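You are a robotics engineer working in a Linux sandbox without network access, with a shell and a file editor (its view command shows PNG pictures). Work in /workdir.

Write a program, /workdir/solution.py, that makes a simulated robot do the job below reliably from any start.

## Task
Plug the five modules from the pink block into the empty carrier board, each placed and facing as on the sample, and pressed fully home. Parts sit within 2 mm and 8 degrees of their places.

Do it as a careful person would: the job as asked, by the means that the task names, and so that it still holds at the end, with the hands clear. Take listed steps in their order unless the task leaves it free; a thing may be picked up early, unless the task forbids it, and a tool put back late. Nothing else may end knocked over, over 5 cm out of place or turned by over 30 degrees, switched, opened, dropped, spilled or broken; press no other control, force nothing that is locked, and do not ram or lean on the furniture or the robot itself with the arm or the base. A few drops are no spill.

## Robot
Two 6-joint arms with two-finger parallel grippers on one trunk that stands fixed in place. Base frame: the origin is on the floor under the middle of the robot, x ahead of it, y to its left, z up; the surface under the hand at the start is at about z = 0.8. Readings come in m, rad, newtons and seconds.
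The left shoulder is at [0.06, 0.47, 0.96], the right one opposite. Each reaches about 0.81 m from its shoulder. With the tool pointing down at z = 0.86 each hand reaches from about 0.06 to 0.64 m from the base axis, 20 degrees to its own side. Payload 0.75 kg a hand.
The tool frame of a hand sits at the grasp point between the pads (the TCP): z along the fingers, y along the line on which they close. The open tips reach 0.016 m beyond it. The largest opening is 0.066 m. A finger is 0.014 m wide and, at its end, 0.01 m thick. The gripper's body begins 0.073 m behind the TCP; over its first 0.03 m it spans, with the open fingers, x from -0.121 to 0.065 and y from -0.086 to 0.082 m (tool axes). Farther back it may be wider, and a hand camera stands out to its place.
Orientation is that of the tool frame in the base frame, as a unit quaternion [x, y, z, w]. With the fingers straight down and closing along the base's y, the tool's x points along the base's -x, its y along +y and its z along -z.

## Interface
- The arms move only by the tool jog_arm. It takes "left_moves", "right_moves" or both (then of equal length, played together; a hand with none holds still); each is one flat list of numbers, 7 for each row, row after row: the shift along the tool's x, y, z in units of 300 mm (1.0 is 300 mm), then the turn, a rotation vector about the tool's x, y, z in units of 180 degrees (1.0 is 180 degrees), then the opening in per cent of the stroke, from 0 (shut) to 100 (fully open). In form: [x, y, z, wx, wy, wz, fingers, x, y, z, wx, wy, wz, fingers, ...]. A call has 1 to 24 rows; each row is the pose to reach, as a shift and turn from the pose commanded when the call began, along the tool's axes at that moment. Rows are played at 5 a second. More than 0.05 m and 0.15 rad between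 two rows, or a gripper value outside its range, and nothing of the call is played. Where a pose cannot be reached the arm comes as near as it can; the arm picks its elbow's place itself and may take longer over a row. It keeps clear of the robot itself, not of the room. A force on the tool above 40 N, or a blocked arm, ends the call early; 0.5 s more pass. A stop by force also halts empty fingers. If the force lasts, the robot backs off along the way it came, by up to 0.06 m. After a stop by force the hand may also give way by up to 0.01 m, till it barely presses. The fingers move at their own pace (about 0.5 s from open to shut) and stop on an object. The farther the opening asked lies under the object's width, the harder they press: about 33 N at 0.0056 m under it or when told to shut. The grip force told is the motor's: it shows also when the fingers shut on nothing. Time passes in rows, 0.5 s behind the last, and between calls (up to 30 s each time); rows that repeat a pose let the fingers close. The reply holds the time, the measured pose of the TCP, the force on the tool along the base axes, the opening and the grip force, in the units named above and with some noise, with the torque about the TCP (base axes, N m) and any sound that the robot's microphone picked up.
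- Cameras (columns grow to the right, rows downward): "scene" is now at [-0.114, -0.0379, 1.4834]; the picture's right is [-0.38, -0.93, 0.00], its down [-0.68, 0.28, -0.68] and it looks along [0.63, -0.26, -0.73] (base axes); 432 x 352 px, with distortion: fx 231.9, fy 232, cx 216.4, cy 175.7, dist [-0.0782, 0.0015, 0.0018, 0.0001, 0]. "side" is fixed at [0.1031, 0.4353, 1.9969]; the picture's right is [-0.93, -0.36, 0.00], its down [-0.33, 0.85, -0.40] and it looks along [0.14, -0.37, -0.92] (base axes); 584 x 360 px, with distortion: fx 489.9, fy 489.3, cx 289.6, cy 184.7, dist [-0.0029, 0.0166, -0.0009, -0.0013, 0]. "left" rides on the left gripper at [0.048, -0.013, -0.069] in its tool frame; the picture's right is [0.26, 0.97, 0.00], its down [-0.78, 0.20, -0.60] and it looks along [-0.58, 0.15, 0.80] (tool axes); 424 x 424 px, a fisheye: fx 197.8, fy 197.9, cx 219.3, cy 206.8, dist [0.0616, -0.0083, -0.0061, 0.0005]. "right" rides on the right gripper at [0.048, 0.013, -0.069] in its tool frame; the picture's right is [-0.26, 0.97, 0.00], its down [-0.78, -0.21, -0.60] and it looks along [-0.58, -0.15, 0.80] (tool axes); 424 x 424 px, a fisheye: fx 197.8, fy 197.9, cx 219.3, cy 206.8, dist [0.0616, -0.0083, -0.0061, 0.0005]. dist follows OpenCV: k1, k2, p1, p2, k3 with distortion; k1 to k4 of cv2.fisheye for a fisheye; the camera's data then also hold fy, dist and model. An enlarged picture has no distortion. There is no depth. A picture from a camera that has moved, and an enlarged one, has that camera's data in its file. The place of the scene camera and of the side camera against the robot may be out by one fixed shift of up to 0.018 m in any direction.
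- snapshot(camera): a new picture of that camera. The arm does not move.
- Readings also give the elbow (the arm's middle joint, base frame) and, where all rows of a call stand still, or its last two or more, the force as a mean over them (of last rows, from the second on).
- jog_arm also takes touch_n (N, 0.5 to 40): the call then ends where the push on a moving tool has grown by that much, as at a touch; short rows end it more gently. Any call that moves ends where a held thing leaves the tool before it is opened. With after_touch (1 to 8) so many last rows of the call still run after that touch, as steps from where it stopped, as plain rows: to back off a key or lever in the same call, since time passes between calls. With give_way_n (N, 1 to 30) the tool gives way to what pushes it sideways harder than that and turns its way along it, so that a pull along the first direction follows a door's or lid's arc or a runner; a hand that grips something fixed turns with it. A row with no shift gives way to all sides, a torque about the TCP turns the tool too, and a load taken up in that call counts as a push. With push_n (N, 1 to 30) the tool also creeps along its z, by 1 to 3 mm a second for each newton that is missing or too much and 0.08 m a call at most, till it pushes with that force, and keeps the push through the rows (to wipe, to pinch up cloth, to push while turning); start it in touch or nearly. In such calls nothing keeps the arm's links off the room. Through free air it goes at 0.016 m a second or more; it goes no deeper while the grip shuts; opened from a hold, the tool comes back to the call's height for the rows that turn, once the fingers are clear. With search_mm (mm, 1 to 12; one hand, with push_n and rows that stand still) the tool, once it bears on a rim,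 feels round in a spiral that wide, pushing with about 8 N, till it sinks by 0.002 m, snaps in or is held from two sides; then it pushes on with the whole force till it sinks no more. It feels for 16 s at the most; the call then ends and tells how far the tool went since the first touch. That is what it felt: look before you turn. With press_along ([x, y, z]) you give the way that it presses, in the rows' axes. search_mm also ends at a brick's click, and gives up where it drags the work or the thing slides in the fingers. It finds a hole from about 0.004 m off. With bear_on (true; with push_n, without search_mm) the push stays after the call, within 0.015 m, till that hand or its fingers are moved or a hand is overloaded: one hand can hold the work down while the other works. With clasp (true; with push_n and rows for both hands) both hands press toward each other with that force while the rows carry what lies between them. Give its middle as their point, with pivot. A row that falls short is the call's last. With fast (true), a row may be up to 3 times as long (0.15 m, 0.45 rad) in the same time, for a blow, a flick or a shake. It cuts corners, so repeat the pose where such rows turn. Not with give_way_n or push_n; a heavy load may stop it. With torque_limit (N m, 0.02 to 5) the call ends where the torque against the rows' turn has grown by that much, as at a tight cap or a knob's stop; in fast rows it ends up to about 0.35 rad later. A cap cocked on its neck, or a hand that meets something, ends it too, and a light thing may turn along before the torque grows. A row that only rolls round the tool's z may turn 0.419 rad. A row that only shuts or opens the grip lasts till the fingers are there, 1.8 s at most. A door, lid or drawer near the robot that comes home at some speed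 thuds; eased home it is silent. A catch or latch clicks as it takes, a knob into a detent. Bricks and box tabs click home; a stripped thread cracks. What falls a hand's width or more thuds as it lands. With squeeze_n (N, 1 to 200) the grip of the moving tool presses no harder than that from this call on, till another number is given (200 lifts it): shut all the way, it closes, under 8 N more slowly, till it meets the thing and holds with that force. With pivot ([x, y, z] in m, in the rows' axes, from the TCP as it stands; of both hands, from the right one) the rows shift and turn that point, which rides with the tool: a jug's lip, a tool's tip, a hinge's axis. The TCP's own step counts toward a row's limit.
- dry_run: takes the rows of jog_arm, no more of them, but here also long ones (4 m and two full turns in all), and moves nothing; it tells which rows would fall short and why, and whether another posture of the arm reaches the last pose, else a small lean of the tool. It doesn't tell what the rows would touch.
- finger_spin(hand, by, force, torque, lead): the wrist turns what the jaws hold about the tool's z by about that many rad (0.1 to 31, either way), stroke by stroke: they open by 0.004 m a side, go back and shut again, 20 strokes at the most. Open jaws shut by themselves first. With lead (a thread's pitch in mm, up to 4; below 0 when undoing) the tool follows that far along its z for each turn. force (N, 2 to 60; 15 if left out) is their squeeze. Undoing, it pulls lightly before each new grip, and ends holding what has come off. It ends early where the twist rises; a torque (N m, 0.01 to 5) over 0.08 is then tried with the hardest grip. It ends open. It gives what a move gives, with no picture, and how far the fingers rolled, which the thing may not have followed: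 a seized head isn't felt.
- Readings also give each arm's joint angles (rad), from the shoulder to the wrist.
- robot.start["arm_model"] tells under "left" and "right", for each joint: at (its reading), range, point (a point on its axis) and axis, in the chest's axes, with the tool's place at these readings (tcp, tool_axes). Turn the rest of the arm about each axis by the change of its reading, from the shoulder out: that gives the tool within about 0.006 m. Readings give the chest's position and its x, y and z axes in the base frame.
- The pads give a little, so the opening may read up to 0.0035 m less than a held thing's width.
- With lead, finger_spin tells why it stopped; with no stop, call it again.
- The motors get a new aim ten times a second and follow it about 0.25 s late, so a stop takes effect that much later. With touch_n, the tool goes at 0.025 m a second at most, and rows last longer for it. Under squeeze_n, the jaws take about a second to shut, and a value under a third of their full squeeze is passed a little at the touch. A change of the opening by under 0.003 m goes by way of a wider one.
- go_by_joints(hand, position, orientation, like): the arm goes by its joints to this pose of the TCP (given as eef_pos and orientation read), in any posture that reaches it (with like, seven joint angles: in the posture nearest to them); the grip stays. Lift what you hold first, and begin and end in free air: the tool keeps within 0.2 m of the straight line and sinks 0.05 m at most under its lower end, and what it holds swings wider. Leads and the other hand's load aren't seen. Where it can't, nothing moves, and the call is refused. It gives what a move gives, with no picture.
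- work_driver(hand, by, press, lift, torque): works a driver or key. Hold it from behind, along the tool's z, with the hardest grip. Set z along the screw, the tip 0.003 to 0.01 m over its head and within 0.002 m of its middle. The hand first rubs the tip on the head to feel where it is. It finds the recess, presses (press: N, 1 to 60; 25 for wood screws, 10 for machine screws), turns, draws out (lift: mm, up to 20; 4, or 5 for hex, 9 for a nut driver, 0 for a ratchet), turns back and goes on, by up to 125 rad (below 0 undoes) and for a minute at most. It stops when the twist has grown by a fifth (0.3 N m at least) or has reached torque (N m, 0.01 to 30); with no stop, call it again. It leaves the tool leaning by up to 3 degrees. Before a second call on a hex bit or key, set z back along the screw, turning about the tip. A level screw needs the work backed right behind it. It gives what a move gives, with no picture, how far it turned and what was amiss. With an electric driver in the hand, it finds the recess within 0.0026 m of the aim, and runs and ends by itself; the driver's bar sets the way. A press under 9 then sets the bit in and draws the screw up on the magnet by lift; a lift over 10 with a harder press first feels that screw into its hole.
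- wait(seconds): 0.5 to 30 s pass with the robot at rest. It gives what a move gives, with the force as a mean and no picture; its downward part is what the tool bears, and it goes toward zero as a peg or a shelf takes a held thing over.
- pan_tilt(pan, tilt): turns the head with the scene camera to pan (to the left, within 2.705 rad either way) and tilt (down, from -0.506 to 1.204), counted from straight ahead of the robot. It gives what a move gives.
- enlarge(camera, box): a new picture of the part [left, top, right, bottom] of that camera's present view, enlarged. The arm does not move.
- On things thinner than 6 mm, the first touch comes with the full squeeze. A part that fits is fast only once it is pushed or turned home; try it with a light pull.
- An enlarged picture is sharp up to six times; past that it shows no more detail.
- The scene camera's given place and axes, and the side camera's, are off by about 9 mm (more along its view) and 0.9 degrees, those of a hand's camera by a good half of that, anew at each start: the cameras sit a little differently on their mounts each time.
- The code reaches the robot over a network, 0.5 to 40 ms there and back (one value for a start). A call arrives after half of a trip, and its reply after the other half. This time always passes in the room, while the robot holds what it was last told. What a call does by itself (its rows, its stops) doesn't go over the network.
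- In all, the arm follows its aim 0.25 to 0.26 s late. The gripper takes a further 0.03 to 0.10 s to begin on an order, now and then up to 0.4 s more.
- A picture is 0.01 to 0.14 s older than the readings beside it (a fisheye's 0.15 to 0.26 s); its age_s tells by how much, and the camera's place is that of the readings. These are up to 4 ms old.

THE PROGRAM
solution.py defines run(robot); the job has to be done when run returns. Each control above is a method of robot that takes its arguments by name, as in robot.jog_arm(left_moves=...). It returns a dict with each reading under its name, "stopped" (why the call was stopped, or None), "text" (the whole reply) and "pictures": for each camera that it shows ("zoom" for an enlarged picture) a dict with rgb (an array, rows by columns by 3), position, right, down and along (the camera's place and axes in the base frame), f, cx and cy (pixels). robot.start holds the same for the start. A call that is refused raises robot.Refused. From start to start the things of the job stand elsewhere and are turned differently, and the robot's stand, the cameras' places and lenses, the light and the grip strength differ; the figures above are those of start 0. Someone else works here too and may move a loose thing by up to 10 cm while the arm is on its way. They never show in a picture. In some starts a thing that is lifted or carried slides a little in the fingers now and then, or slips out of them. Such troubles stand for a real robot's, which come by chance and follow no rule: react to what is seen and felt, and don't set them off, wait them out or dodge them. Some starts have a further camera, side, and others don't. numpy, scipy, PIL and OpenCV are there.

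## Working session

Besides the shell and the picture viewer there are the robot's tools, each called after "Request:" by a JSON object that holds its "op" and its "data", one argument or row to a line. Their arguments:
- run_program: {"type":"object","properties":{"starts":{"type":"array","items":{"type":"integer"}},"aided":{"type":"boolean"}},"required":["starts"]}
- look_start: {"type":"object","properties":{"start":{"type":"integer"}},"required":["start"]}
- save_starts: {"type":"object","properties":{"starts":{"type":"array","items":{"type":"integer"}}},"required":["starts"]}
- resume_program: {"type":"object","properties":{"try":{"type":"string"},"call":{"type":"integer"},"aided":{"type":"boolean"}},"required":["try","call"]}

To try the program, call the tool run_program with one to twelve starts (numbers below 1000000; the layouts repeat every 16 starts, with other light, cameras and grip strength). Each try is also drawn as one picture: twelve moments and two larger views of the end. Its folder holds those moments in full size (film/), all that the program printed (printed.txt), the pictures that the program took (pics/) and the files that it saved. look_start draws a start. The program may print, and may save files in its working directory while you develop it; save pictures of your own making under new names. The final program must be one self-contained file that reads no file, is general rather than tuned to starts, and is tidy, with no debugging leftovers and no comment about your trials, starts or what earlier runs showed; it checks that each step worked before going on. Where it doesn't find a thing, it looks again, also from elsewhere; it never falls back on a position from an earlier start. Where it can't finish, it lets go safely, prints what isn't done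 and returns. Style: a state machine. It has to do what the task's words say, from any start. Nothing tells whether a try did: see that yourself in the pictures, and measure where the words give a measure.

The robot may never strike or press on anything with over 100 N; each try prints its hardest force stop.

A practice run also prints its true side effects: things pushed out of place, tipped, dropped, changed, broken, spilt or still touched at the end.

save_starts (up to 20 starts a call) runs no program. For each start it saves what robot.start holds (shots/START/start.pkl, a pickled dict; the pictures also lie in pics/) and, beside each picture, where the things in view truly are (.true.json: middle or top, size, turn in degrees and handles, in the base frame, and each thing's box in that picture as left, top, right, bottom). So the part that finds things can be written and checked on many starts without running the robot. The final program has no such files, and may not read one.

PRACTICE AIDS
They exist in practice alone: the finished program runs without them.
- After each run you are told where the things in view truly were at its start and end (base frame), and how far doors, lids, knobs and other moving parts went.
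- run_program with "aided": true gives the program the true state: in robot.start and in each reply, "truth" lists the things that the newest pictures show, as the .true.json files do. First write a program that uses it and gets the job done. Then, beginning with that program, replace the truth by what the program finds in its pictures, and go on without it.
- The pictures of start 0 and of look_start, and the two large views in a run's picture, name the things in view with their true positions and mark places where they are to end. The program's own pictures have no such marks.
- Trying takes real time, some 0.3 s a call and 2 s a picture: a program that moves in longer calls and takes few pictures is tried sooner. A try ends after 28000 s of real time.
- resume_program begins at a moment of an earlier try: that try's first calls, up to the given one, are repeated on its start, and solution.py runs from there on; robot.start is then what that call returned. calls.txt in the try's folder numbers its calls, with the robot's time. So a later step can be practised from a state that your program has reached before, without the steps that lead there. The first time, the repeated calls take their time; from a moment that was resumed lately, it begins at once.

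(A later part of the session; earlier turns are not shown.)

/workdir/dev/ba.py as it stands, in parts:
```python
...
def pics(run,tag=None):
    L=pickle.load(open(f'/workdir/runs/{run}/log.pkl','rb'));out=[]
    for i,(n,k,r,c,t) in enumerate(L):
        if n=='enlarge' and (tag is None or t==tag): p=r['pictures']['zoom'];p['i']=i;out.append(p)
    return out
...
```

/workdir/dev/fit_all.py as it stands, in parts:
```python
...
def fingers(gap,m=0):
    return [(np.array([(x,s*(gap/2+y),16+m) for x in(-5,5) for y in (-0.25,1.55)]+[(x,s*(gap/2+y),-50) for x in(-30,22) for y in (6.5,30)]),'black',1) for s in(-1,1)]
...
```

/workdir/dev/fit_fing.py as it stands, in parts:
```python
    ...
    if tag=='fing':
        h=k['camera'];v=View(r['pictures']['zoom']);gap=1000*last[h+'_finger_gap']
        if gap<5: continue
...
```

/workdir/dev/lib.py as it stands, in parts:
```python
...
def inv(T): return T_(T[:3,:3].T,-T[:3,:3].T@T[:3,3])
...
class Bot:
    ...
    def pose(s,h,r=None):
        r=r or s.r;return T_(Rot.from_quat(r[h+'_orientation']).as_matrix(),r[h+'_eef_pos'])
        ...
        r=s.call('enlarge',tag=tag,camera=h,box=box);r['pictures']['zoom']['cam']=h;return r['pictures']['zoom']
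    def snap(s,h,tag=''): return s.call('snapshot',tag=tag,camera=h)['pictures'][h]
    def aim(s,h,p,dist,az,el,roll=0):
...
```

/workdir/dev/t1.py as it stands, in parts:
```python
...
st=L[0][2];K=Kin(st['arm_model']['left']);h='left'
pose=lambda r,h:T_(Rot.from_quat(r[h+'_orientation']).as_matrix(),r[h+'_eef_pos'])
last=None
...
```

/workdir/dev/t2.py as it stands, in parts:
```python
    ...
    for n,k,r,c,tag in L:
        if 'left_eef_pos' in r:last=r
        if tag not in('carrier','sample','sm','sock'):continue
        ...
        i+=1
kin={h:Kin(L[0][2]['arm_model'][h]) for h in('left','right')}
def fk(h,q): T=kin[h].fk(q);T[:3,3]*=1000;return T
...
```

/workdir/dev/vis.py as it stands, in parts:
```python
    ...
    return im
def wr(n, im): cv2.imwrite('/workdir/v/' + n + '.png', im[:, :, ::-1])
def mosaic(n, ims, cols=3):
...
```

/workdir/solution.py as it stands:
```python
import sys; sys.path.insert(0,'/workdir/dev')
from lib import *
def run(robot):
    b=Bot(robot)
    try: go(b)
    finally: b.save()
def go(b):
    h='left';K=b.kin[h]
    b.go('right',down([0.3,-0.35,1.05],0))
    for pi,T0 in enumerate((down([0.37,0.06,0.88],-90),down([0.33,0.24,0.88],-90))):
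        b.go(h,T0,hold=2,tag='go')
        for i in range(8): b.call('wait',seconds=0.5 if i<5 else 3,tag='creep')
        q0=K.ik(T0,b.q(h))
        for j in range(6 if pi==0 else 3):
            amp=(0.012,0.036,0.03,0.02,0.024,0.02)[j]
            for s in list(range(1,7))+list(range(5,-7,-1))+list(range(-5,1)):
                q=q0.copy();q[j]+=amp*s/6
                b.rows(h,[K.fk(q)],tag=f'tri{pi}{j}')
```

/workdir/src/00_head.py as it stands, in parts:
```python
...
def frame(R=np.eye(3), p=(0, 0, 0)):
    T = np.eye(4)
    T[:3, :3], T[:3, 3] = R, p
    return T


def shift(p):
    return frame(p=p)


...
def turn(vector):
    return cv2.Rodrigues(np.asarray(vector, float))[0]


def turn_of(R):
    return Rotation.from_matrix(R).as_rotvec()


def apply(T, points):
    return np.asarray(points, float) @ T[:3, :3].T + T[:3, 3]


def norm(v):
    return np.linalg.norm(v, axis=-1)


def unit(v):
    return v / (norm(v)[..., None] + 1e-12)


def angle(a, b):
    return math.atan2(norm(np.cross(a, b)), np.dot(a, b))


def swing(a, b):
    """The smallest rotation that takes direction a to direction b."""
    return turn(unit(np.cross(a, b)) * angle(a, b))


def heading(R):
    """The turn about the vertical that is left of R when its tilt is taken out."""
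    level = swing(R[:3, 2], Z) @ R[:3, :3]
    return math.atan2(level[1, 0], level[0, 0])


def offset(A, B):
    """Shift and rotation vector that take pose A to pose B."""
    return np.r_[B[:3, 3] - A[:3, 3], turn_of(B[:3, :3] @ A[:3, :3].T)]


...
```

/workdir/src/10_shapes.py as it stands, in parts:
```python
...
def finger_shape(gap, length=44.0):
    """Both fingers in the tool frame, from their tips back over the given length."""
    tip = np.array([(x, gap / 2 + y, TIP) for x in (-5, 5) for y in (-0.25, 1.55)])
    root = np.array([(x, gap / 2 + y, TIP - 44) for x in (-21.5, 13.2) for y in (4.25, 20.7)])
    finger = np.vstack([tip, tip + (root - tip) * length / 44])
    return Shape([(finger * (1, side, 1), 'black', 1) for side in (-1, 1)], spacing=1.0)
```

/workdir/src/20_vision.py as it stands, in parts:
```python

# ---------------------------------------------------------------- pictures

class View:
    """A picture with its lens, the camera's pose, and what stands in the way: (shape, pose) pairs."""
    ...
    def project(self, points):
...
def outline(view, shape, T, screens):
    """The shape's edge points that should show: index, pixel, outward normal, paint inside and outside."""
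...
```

```bash
cd /workdir/src
cat > 30_arm.py <<'E'

# ---------------------------------------------------------------- the robot

DOWN = np.diag([-1.0, 1.0, -1.0])
FLANGE = np.array([[0.0, 0.0, 1.0], [0.0, 1.0, 0.0], [-1.0, 0.0, 0.0]])
FULL_GAP = 66.1
JOINT_LOW = np.array([-2.9, -2.6, 0.62, -1.7, 0.35, -2.9])
JOINT_HIGH = np.array([2.9, -0.15, 2.6, 1.7, 2.08, 2.9])
SLACK_FORWARD = np.array([1, 10, 4, 3, 3, 3]) / 1000        # how far a joint's aim must lead before it moves
SLACK_BACK = np.array([1, 16, 3, 3, 3, 3]) / 1000


class Setback(Exception):
    """A step did not work out; the message says what was seen or felt."""


def pointing(yaw, lean=(0, 0)):
    """A tool pointing down, turned by the yaw, its wrist leaning by the given angles toward x and y."""
    return turn(np.cross(Z, (*lean, 0))) @ turn(Z * yaw) @ DOWN


class Body:
    """The robot's calls and its newest readings."""

    def __init__(self, robot):
        self.robot, self.readings = robot, robot.start

    def call(self, name, **arguments):
        try:
            reply = getattr(self.robot, name)(**arguments)
        except self.robot.Refused as refusal:
            raise Setback(f'{name} was refused: {refusal}') from refusal
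        if 'left_eef_pos' in reply:
            self.readings = reply
        return reply

    def enlarge(self, camera, lens, place, radius):
        """An enlarged picture of a ball round the place; lens is the camera's whole view, at its present pose."""
        along = unit(place - lens.eye)
        right = unit(np.cross(along, lens.pose[:3, 1]))
        a = np.linspace(0, 2 * math.pi, 16)[:, None]
        pixels = lens.project(place + radius * (np.cos(a) * right + np.sin(a) * np.cross(along, right)))
        low = np.clip(pixels.min(0), 0, lens.size - 40)
        high = np.clip(pixels.max(0) + 1, low + 30, lens.size)
        return View(self.call('enlarge', camera=camera, box=[int(v) for v in (*low, *high)])['pictures']['zoom'])


class Head:
    """The scene camera."""

    def __init__(self, body):
        self.body = body
        self.error = np.zeros(3)
        self.lens = View(body.readings['pictures']['scene'])

    def face(self, place):
        way = place - self.lens.eye
        self.body.call('pan_tilt', pan=math.atan2(way[1], way[0]), tilt=min(1.2, math.atan2(-way[2], norm(way[:2]))))
        self.body.call('wait', seconds=0.5)
        self.lens = View(self.body.call('snapshot', camera='scene')['pictures']['scene'])

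    def look(self, place, radius):
        view = self.body.enlarge('scene', self.lens, place + self.error, radius)
        view.pose = shift(-self.error) @ view.pose
        return view


class Arm:
    """One arm with its gripper and camera.

    The motors' readings differ from where the fingers truly are.  Poses named 'read' or 'aim' are
    in the readings' terms; all others are true poses, by way of the calibration in self.errors.
    """

    def __init__(self, body, hand):
        self.body, self.hand = body, hand
        start = body.readings
        model = start['arm_model'][hand]
        chest = frame(np.transpose(start['chest axes']), 1000 * np.array(start['chest position']))
        joints = apply(chest, 1000 * np.array([*model['point'], model['tcp']]))
        self.shoulder = joints[1]
        self.upper, self.fore, self.wrist = norm(np.diff(joints[[1, 3, 5, 7]], axis=0))
        self.errors = np.zeros(15)      # joint offsets, the tool's shift and turn, the arm's shift
        self.sightings = []
        self.aim = self.read()
        self.opening = self.gap
        self.lens = View(start['pictures'][hand])
        self.given_mount = inv(self.aim) @ self.lens.pose
        self.mount = self.given_mount

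    # -- kinematics

    def chain(self, a):
        upper = turn(Z * a[0]) @ turn(Y * a[1])
        fore = upper @ turn(Y * a[2])
        hand = fore @ turn(X * a[3]) @ turn(Y * a[4]) @ turn(X * a[5])
        reach = self.upper * upper[:, 0] + self.fore * fore[:, 0] + self.wrist * hand[:, 0]
        return frame(hand @ FLANGE, self.shoulder + reach)

    def angles(self, T):
        x, y, z = T[:3, 3] - self.wrist * T[:3, 2] - self.shoulder
        cosine = (x * x + y * y + z * z - self.upper**2 - self.fore**2) / (2 * self.upper * self.fore)
        bend = math.acos(max(-1, min(1, cosine)))
        waist = math.atan2(y, x)
        shoulder = -math.atan2(z, math.hypot(x, y)) - math.atan2(self.fore * math.sin(bend),
                                                                 self.upper + self.fore * math.cos(bend))
        R = (turn(Z * waist) @ turn(Y * (shoulder + bend))).T @ T[:3, :3] @ FLANGE.T
        return np.array([waist, shoulder, bend, math.atan2(R[1, 0], -R[2, 0]),
                         math.acos(max(-1, min(1, R[0, 0]))), math.atan2(R[0, 1], R[0, 2])])

    def true(self, read, errors=None):
        e = self.errors if errors is None else errors
        return shift(e[12:]) @ self.chain(self.angles(read) + e[:6]) @ frame(turn(e[9:12]), e[6:9])

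    def joints_for(self, T):
        e = self.errors
        return self.angles(shift(-e[12:]) @ T @ inv(frame(turn(e[9:12]), e[6:9]))) - e[:6]

    def margin(self, T):
        """How far the joints stay from their useful limits at this pose; below 0 it is out of reach."""
        a = self.joints_for(T)
        return float(np.minimum(a - JOINT_LOW, JOINT_HIGH - a).min())

    def learn(self, view, seen, known):
        """Refine the calibration from a landmark that lies at the known pose and was seen at another."""
        self.sightings.append((view.read, known @ inv(seen) @ view.tool))
        usual = np.repeat((0.025, 0.06, 4, 0.02, 20), 3)
        scatter = np.repeat((0.6, 0.003), 3)

        def misfit(e):
            misses = [offset(self.true(read, e * usual), tool) / scatter for read, tool in self.sightings[-30:]]
            return np.concatenate([e, *misses])
        self.errors = usual * least_squares(misfit, self.errors / usual, loss='soft_l1', f_scale=2, max_nfev=12).x

    # -- readings

    def reading(self, name):
        return self.body.readings[f'{self.hand}_{name}']

    def read(self):
        return frame(Rotation.from_quat(self.reading('orientation')).as_matrix(), 1000 * np.array(self.reading('eef_pos')))

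    @property
    def tool(self):
        return self.true(self.read())

    @property
    def gap(self):
        return 1000 * self.reading('finger_gap')

    def look(self, place, radius):
        self.lens.pose = self.tool @ self.mount
        view = self.body.enlarge(self.hand, self.lens, place, radius)
        view.read = view.pose @ inv(self.given_mount)
        view.tool = self.true(view.read)
        view.pose = view.tool @ self.mount
        view.screens = [(finger_shape(self.gap, 75), view.tool)]
        return view

    # -- motion

    def play(self, aims, openings=None, **options):
        """Play rows of aims; a stop on the way raises a Setback."""
        openings = openings or [self.opening] * len(aims)
        for first in range(0, len(aims), 20):
            rows, origin = [], inv(self.aim)
            for self.aim, self.opening in zip(aims[first:first + 20], openings[first:first + 20]):
                step = origin @ self.aim
                rows += [*step[:3, 3] / 300, *turn_of(step[:3, :3]) / math.pi, min(100, 100 * self.opening / FULL_GAP)]
            reply = self.body.call('jog_arm', **{f'{self.hand}_moves': [float(v) for v in rows]}, **options)
            if reply['stopped']:
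                self.aim = self.read()
                raise Setback(f'the {self.hand} arm stopped: {reply["stopped"]}')

    def path(self, A, B, stride):
        """Aims from A to B on a straight line, turning the way that the wrist can follow."""
        yaw = heading(A[:3, :3] @ DOWN)
        change = self.angles(B) - self.angles(A)
        sweep = change[0] - change[5]
        sweep += (heading(B[:3, :3] @ DOWN) - yaw - sweep + math.pi) % (2 * math.pi) - math.pi
        rotation = math.hypot(sweep, angle(A[:3, 2], B[:3, 2]))
        count = max(1, math.ceil(max(norm(B[:3, 3] - A[:3, 3]) / stride, rotation / 0.115)))
        return [frame(swing(Z, -(A + (B - A) * s)[:3, 2]) @ turn(Z * (yaw + sweep * s)) @ DOWN, (A + (B - A) * s)[:3, 3])
                for s in np.arange(1, count + 1) / count]

    def move(self, *poses, opening=None, stride=30):
        aims = [self.aim]
        for T in poses:
            aims += self.path(aims[-1], self.chain(self.joints_for(T)), stride)
        aims = aims[1:] + [aims[-1]] * 2
        self.play(aims, None if opening is None else [opening] * len(aims))

    def travel(self, T, height, opening=None):
        """Go up, across with the tool at least that high over the table, and down to the pose."""
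        here = self.tool
        top = max(TABLE + height, min(here[2, 3], T[2, 3]))
        self.move(*[shift(Z * max(0, top - P[2, 3])) @ P for P in (here, T)], T, opening=opening)

    def nudge(self, T):
        """One short move toward the pose, with each joint's aim leading by what its friction takes."""
        now, wanted = self.angles(self.read()), self.joints_for(T)
        lead = self.angles(self.aim) - now
        lead = np.where(wanted - now > 0.001, np.maximum(lead, SLACK_FORWARD), lead)
        lead = np.where(wanted - now < -0.001, np.minimum(lead, -SLACK_BACK), lead)
        aims = self.path(self.aim, self.chain(wanted + np.clip(lead, -0.06, 0.06)), 12)
        self.play(aims)

    def settle(self, T, sideways=0.6, vertical=1.5, tries=8):
        """Nudge until the tool is at the pose; tells whether it got there."""
        for attempt in range(tries + 1):
            miss = offset(self.tool, T)
            if norm(miss[:2]) < sideways and abs(miss[2]) < vertical and norm(miss[3:]) < DEG:
                return True
            if attempt < tries:
                self.nudge(T)
        return False

    def grip(self, opening, **options):
        self.play([self.aim] * 3, [opening] * 3, **options)

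    # -- viewpoints

    def viewpoints(self, place, distance):
        """Poses in reach from which the camera sees the place clear of the fingers."""
        sight = unit(np.array([28.0, 0.4 * self.given_mount[1, 3], TIP]) - self.mount[:3, 3])
        outward = unit((place - self.shoulder)[:2])
        poses = []
        for yaw, lean in itertools.product(np.arange(0, 360, 30) * DEG, (0, 15 * DEG, 30 * DEG)):
            R = pointing(yaw, -outward * lean)
            T = frame(R, place - R @ (self.mount[:3, 3] + distance * sight))
            body = apply(T, GRIPPER_BODY)
            if T[2, 3] > TABLE + 70 and body[:, 2].min() > TABLE + 90 and self.margin(shift(Z * 30) @ T) > 0.03:
                poses.append(T)
        return poses


GRIPPER_BODY = np.array([(-110, -25, -95), (-110, 25, -95), (-121, -25, -119), (-121, 25, -119), (66, -25, -80),
                         (66, 25, -80), (55, -25, -68), (55, 25, -68), (-25, -86, -73), (-25, 86, -73),
                         (25, -86, -73), (25, 86, -73)], float)

E
cd /workdir; cat > dev/trailer.py <<'E'

# ---- dev logging (not in the final file)
import pickle as _pk, time as _time, traceback as _tb, inspect as _ins
np.set_printoptions(precision=2, suppress=True, linewidth=200)
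_LOG = []
class _Spy:
    def __init__(s, robot): s._r = robot; s.start = robot.start; s.Refused = robot.Refused; _LOG.append(('start', {}, robot.start, ''))
    def __getattr__(s, name):
        def f(**k):
            r = getattr(s._r, name)(**k)
            _LOG.append((name, k, r, '<'.join(x.function for x in _ins.stack(0)[2:7]))); return r
        return f
def note(kind, **k): _LOG.append(('note', k, {}, kind))
_run = run
def run(robot):
    t = _time.time(); c = _time.process_time()
    try: _run(_Spy(robot))
    except Exception: _tb.print_exc(file=__import__('sys').stdout)
    finally:
        _pk.dump(_LOG, open('log.pkl', 'wb'))
        print('wall %.0f cpu %.0f pictures %d' % (_time.time() - t, _time.process_time() - c, sum(n in ('enlarge', 'snapshot') for n, *_ in _LOG)))
E
cat > build.py <<'E'
import sys,glob
mode=sys.argv[1]
parts=sorted(glob.glob('/workdir/src/[0-9]*.py'))
text=''.join(open(p).read() for p in parts)
open('/workdir/dev/sol.py','w').write(text)
if mode!='final':
    if mode!='dev': text+=open(f'/workdir/dev/{mode}.py').read()
    else: text+=open('/workdir/dev/hooks.py').read()
    text+=open('/workdir/dev/trailer.py').read()
open('/workdir/solution.py','w').write(text.rstrip()+'\n')
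E
cat > dev/collect.py <<'E'

def run(robot):
    body=Body(robot);arms=[Arm(body,h) for h in('left','right')];head=Head(body)
    truth={t['name']:t for t in robot.start['truth']}
    for arm in arms:
        s=np.sign(arm.shoulder[1])
        arm.move(frame(pointing(-s*0.5),(330,s*400,1050)))
    head.face(np.array([400,0,800.]))
    for t in body.readings['truth']: truth[t['name']]=t
    v=head.look(np.array([400,0,800.]),380)
    for t in body.readings['truth']: truth[t['name']]=t
    note('survey',truth=truth)
    pink=1000*np.array(truth['pink antistatic block']['centre']);board=pink+(-6,146,8)
    head.look(board+(0,85,0),190);note('boards')
    mods={m:1000*np.array(t['centre']) for m in MODULES for n,t in truth.items() if m.name in n and 'module' in n}
    rng=np.random.default_rng(int(pink.sum()))
    for m,p in mods.items(): head.look(p,60);note('scene_mod',name=m.name)
    for arm in arms:
        s=np.sign(arm.shoulder[1])
        arm.travel(frame(pointing(-s*0.3),(400,s*400*0.5,960)),120)
        for g in (55,30):
            arm.grip(g);arm.look(apply(arm.tool,(0,0,-2)),g/2+22);note('fing',hand=arm.hand,gap=arm.gap)
        arm.grip(66)
        V=arm.viewpoints(board,250);print(arm.hand,len(V))
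        for i in rng.permutation(len(V))[:4]:
            arm.travel(V[i],110);arm.look(board,115);note('board',hand=arm.hand)
        if s>0:
            V=arm.viewpoints(board+(0,170,0),220)
            for i in rng.permutation(len(V))[:2]:
                arm.travel(V[i],110);arm.look(board+(0,170,10),100);note('sample',hand=arm.hand)
        for m,p in mods.items():
            if (p[1]>0)!=(s>0): continue
            V=arm.viewpoints(p,170);print(m.name,len(V))
            for i in rng.permutation(len(V))[:2]:
                arm.travel(V[i],110);arm.look(p,55);note('mod',hand=arm.hand,name=m.name)
        arm.travel(frame(pointing(-s*0.5),(330,s*400,1050)),120)
E
python3 build.py collect; cd dev; python3 - <<'E'
from sol import *
import pickle
class R: start=pickle.load(open('/workdir/shots/0/start.pkl','rb'))
b=Body(R)
for h in('left','right'):
    a=Arm(b,h);print(a.angles(a.read()),a.reading('joint angles'),np.abs(a.true(a.read())-a.read()).max(),a.upper,a.fore,a.wrist,len(a.viewpoints(np.array([470,180,812.]),250)))
E
```

```text
[-9.58182770e-01 -8.28674249e-01  7.34374367e-01  3.56997629e-04
  1.67951379e+00 -9.58146593e-01] [0.958, 0.546, 0.0, 0.929, 0.0, 1.681, 0.956] 2.2737367544323206e-13 305.8979269503767 299.98302213180335 199.82502345902535 32
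[ 0.86055008 -1.35801142  1.18241503 -0.00222974  1.75506372  0.85815104] [0.86, 0.017, 0.0, 1.379, -0.002, 1.756, 0.859] 5.684341886080802e-14 305.8993464637288 299.95643598619915 199.70926368135258 0
```

Request:
{"op": "run_program", "data": {
  "starts": [0,1],
  "aided": true
}}

```text
start 0: the program ran to its end; ended at 135 s after 77 calls; force stops 0; side effects: none; picture: runs/007_start0/film.png
truly, at the start (base frame, m): purple controller module middle [0.34, -0.213, 0.808], turned -92.0 degrees; green radio module middle [0.286, -0.076, 0.808], turned 161.0 degrees; red thumbstick module middle [0.41, -0.169, 0.819], turned 124.0 degrees; blue screen module middle [0.292, -0.011, 0.807], turned -132.0 degrees; yellow keypad module middle [0.487, -0.026, 0.81], turned -149.0 degrees; pink antistatic block middle [0.378, -0.066, 0.804], turned -90.0 degrees; flux brush middle [0.55, 0.0, 0.808], turned -90.0 degrees; white trackball middle [0.413, -0.242, 0.818], turned -110.0 degrees; black parts tray middle [0.413, -0.242, 0.808], turned -110.0 degrees; sponge middle [0.65, 0.02, 0.816]; bench cloth middle [0.623, 0.238, 0.801]; small green lead board middle [0.63, -0.15, 0.804], turned -90.0 degrees
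truly, at the end (base frame, m): purple controller module middle [0.34, -0.213, 0.808], turned -92.0 degrees; green radio module middle [0.286, -0.076, 0.808], turned 161.0 degrees; red thumbstick module middle [0.41, -0.169, 0.819], turned 124.0 degrees; blue screen module middle [0.292, -0.011, 0.807], turned -132.0 degrees; yellow keypad module middle [0.487, -0.026, 0.81], turned -149.0 degrees; white trackball middle [0.413, -0.242, 0.818], turned -110.0 degrees; black parts tray middle [0.413, -0.242, 0.808], turned -110.0 degrees; direction pad middle [0.586, -0.537, 0.827], turned to 0.0 degrees (shut 0.0, open 5.0); gamepad front shell middle [0.586, -0.556, 0.814], turned -90.0 degrees; pink antistatic block middle [0.378, -0.066, 0.804], turned -90.0 degrees; bench cloth middle [0.623, 0.238, 0.801]; thumbstick cap middle [0.664, -0.52, 0.811], turned -90.0 degrees; left rear paddle middle [0.575, -0.673, 0.83], slid to -0.0 (shut 0.0, open 0.001)
truly, parts that move: direction pad turns from 0 (shut) to 5 (open) degrees: 0 at the start, 0 to 0 on the way, 0 at the end; left rear paddle slides from 0 (shut) to 1 (open) mm: -0 at the start, -0 to -0 on the way, -0 at the end
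left 33
right 11
controller 33
radio 33
screen 33
keypad 21
thumbstick 33
wall 158 cpu 2 pictures 32

start 1: the program ran to its end; ended at 141 s after 79 calls; force stops 0; side effects: none; picture: runs/007_start1/film.png
truly, at the start (base frame, m): purple controller module middle [0.457, 0.095, 0.808], turned -111.0 degrees; green radio module middle [0.233, -0.005, 0.808], turned -76.0 degrees; red thumbstick module middle [0.243, -0.087, 0.819], turned 114.0 degrees; blue screen module middle [0.243, 0.091, 0.807], turned -107.0 degrees; yellow keypad module middle [0.355, 0.107, 0.809], turned 131.0 degrees; white trackball middle [0.35, -0.136, 0.818], turned -68.0 degrees; pink antistatic block middle [0.328, 0.034, 0.804], turned -90.0 degrees; black parts tray middle [0.35, -0.136, 0.808], turned -68.0 degrees; flux brush middle [0.5, 0.1, 0.808], turned -90.0 degrees; small green lead board middle [0.58, -0.05, 0.804], turned -90.0 degrees; sponge middle [0.6, 0.12, 0.816]; solder reel middle [0.647, -0.18, 0.813], turned -90.0 degrees; soldering iron middle [0.73, -0.05, 0.828], turned -90.0 degrees; iron rest middle [0.73, -0.068, 0.82], turned -90.0 degrees
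truly, at the end (base frame, m): purple controller module middle [0.457, 0.095, 0.808], turned -111.0 degrees; green radio module middle [0.233, -0.005, 0.808], turned -76.0 degrees; red thumbstick module middle [0.243, -0.087, 0.819], turned 114.0 degrees; blue screen module middle [0.243, 0.091, 0.807], turned -107.0 degrees; yellow keypad module middle [0.355, 0.107, 0.809], turned 131.0 degrees; direction pad middle [0.536, -0.437, 0.827], turned to 0.0 degrees (shut 0.0, open 5.0); gamepad front shell middle [0.536, -0.456, 0.814], turned -90.0 degrees; left rear paddle middle [0.525, -0.573, 0.83], slid to -0.0 (shut 0.0, open 0.001); white trackball middle [0.35, -0.136, 0.818], turned -68.0 degrees; bench cloth middle [0.573, 0.338, 0.801]; black parts tray middle [0.35, -0.136, 0.808], turned -68.0 degrees; thumbstick cap middle [0.614, -0.42, 0.811], turned -90.0 degrees; gamepad back shell middle [0.525, -0.613, 0.821], turned -90.0 degrees; clear sensor lens middle [0.622, -0.444, 0.806], turned -90.0 degrees; right rear paddle middle [0.525, -0.654, 0.83], slid to -0.0 (shut 0.0, open 0.001); green circuit board middle [0.622, -0.51, 0.803], turned -90.0 degrees
truly, parts that move: direction pad turns from 0 (shut) to 5 (open) degrees: 0 at the start, 0 to 0 on the way, 0 at the end; left rear paddle slides from 0 (shut) to 1 (open) mm: -0 at the start, -0 to -0 on the way, -0 at the end; right rear paddle slides from 0 (shut) to 1 (open) mm: -0 at the start, -0 to -0 on the way, -0 at the end
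left 32
controller 28
screen 33
keypad 33
right 11
radio 33
thumbstick 33
wall 171 cpu 2 pictures 32
```

```bash
cd /workdir; cat runs/007*/printed.txt runs/008*/printed.txt
```

```text
left 33
right 11
controller 33
radio 33
screen 33
keypad 21
thumbstick 33
wall 158 cpu 2 pictures 32
left 32
controller 28
screen 33
keypad 33
right 11
radio 33
thumbstick 33
wall 171 cpu 2 pictures 32cat: 'runs/008*/printed.txt': No such file or directory
```

```bash
cd /workdir/dev; cat > dbg.py <<'E'
import os
os.environ['OPENBLAS_NUM_THREADS']='1'
from sol import *
import pickle,time,glob
np.set_printoptions(precision=2,suppress=True,linewidth=220)
def log(run): return pickle.load(open(glob.glob(f'/workdir/runs/{run}/log.pkl')[0],'rb'))
def wr(n, im): cv2.imwrite('/workdir/v/' + n + '.png', im[:, :, ::-1])
def mosaic(n, ims, cols=3):
    h = max(i.shape[0] for i in ims); w = max(i.shape[1] for i in ims)
    W = np.zeros((h * -(-len(ims) // cols), w * min(cols, len(ims)), 3), np.uint8)
    for k, i in enumerate(ims): W[h * (k // cols):, w * (k % cols):][:i.shape[0], :i.shape[1]] = i
    wr(n, W)
def draw(view, items=(), s=1, text='', screens=()):
    im = cv2.resize(view.rgb.astype(np.uint8), None, fx=s, fy=s, interpolation=cv2.INTER_CUBIC if s>1 else cv2.INTER_AREA)
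    for shape,T in items:
        for p in outline(view, shape, T, screens)[1]:
            cv2.circle(im, tuple(int(x) for x in ((p + 0.5) * s - 0.5) * 16), 12, (0, 255, 255), -1, cv2.LINE_AA, 4)
    for i,l in enumerate(text.split('\n')):
        cv2.putText(im,l,(3,13+14*i),0,0.45,(0,0,0),3);cv2.putText(im,l,(3,13+14*i),0,0.45,(255,255,255),1)
    return im
def notes(L):
    pic=None;last=L[0][2]
    for n,k,r,t in L:
        if 'left_eef_pos' in r:last=r
        if n=='enlarge':pic=r['pictures']['zoom']
        if n=='note': yield t,k,pic,last
MOD={m.name:m for m in MODULES}
E
python3 - <<'E'
from dbg import *
L=log('007_start1')
mosaic('t',[draw(View(p),text=t) for t,k,p,r in notes(L)],7)
E
```

```text
(no output)
```

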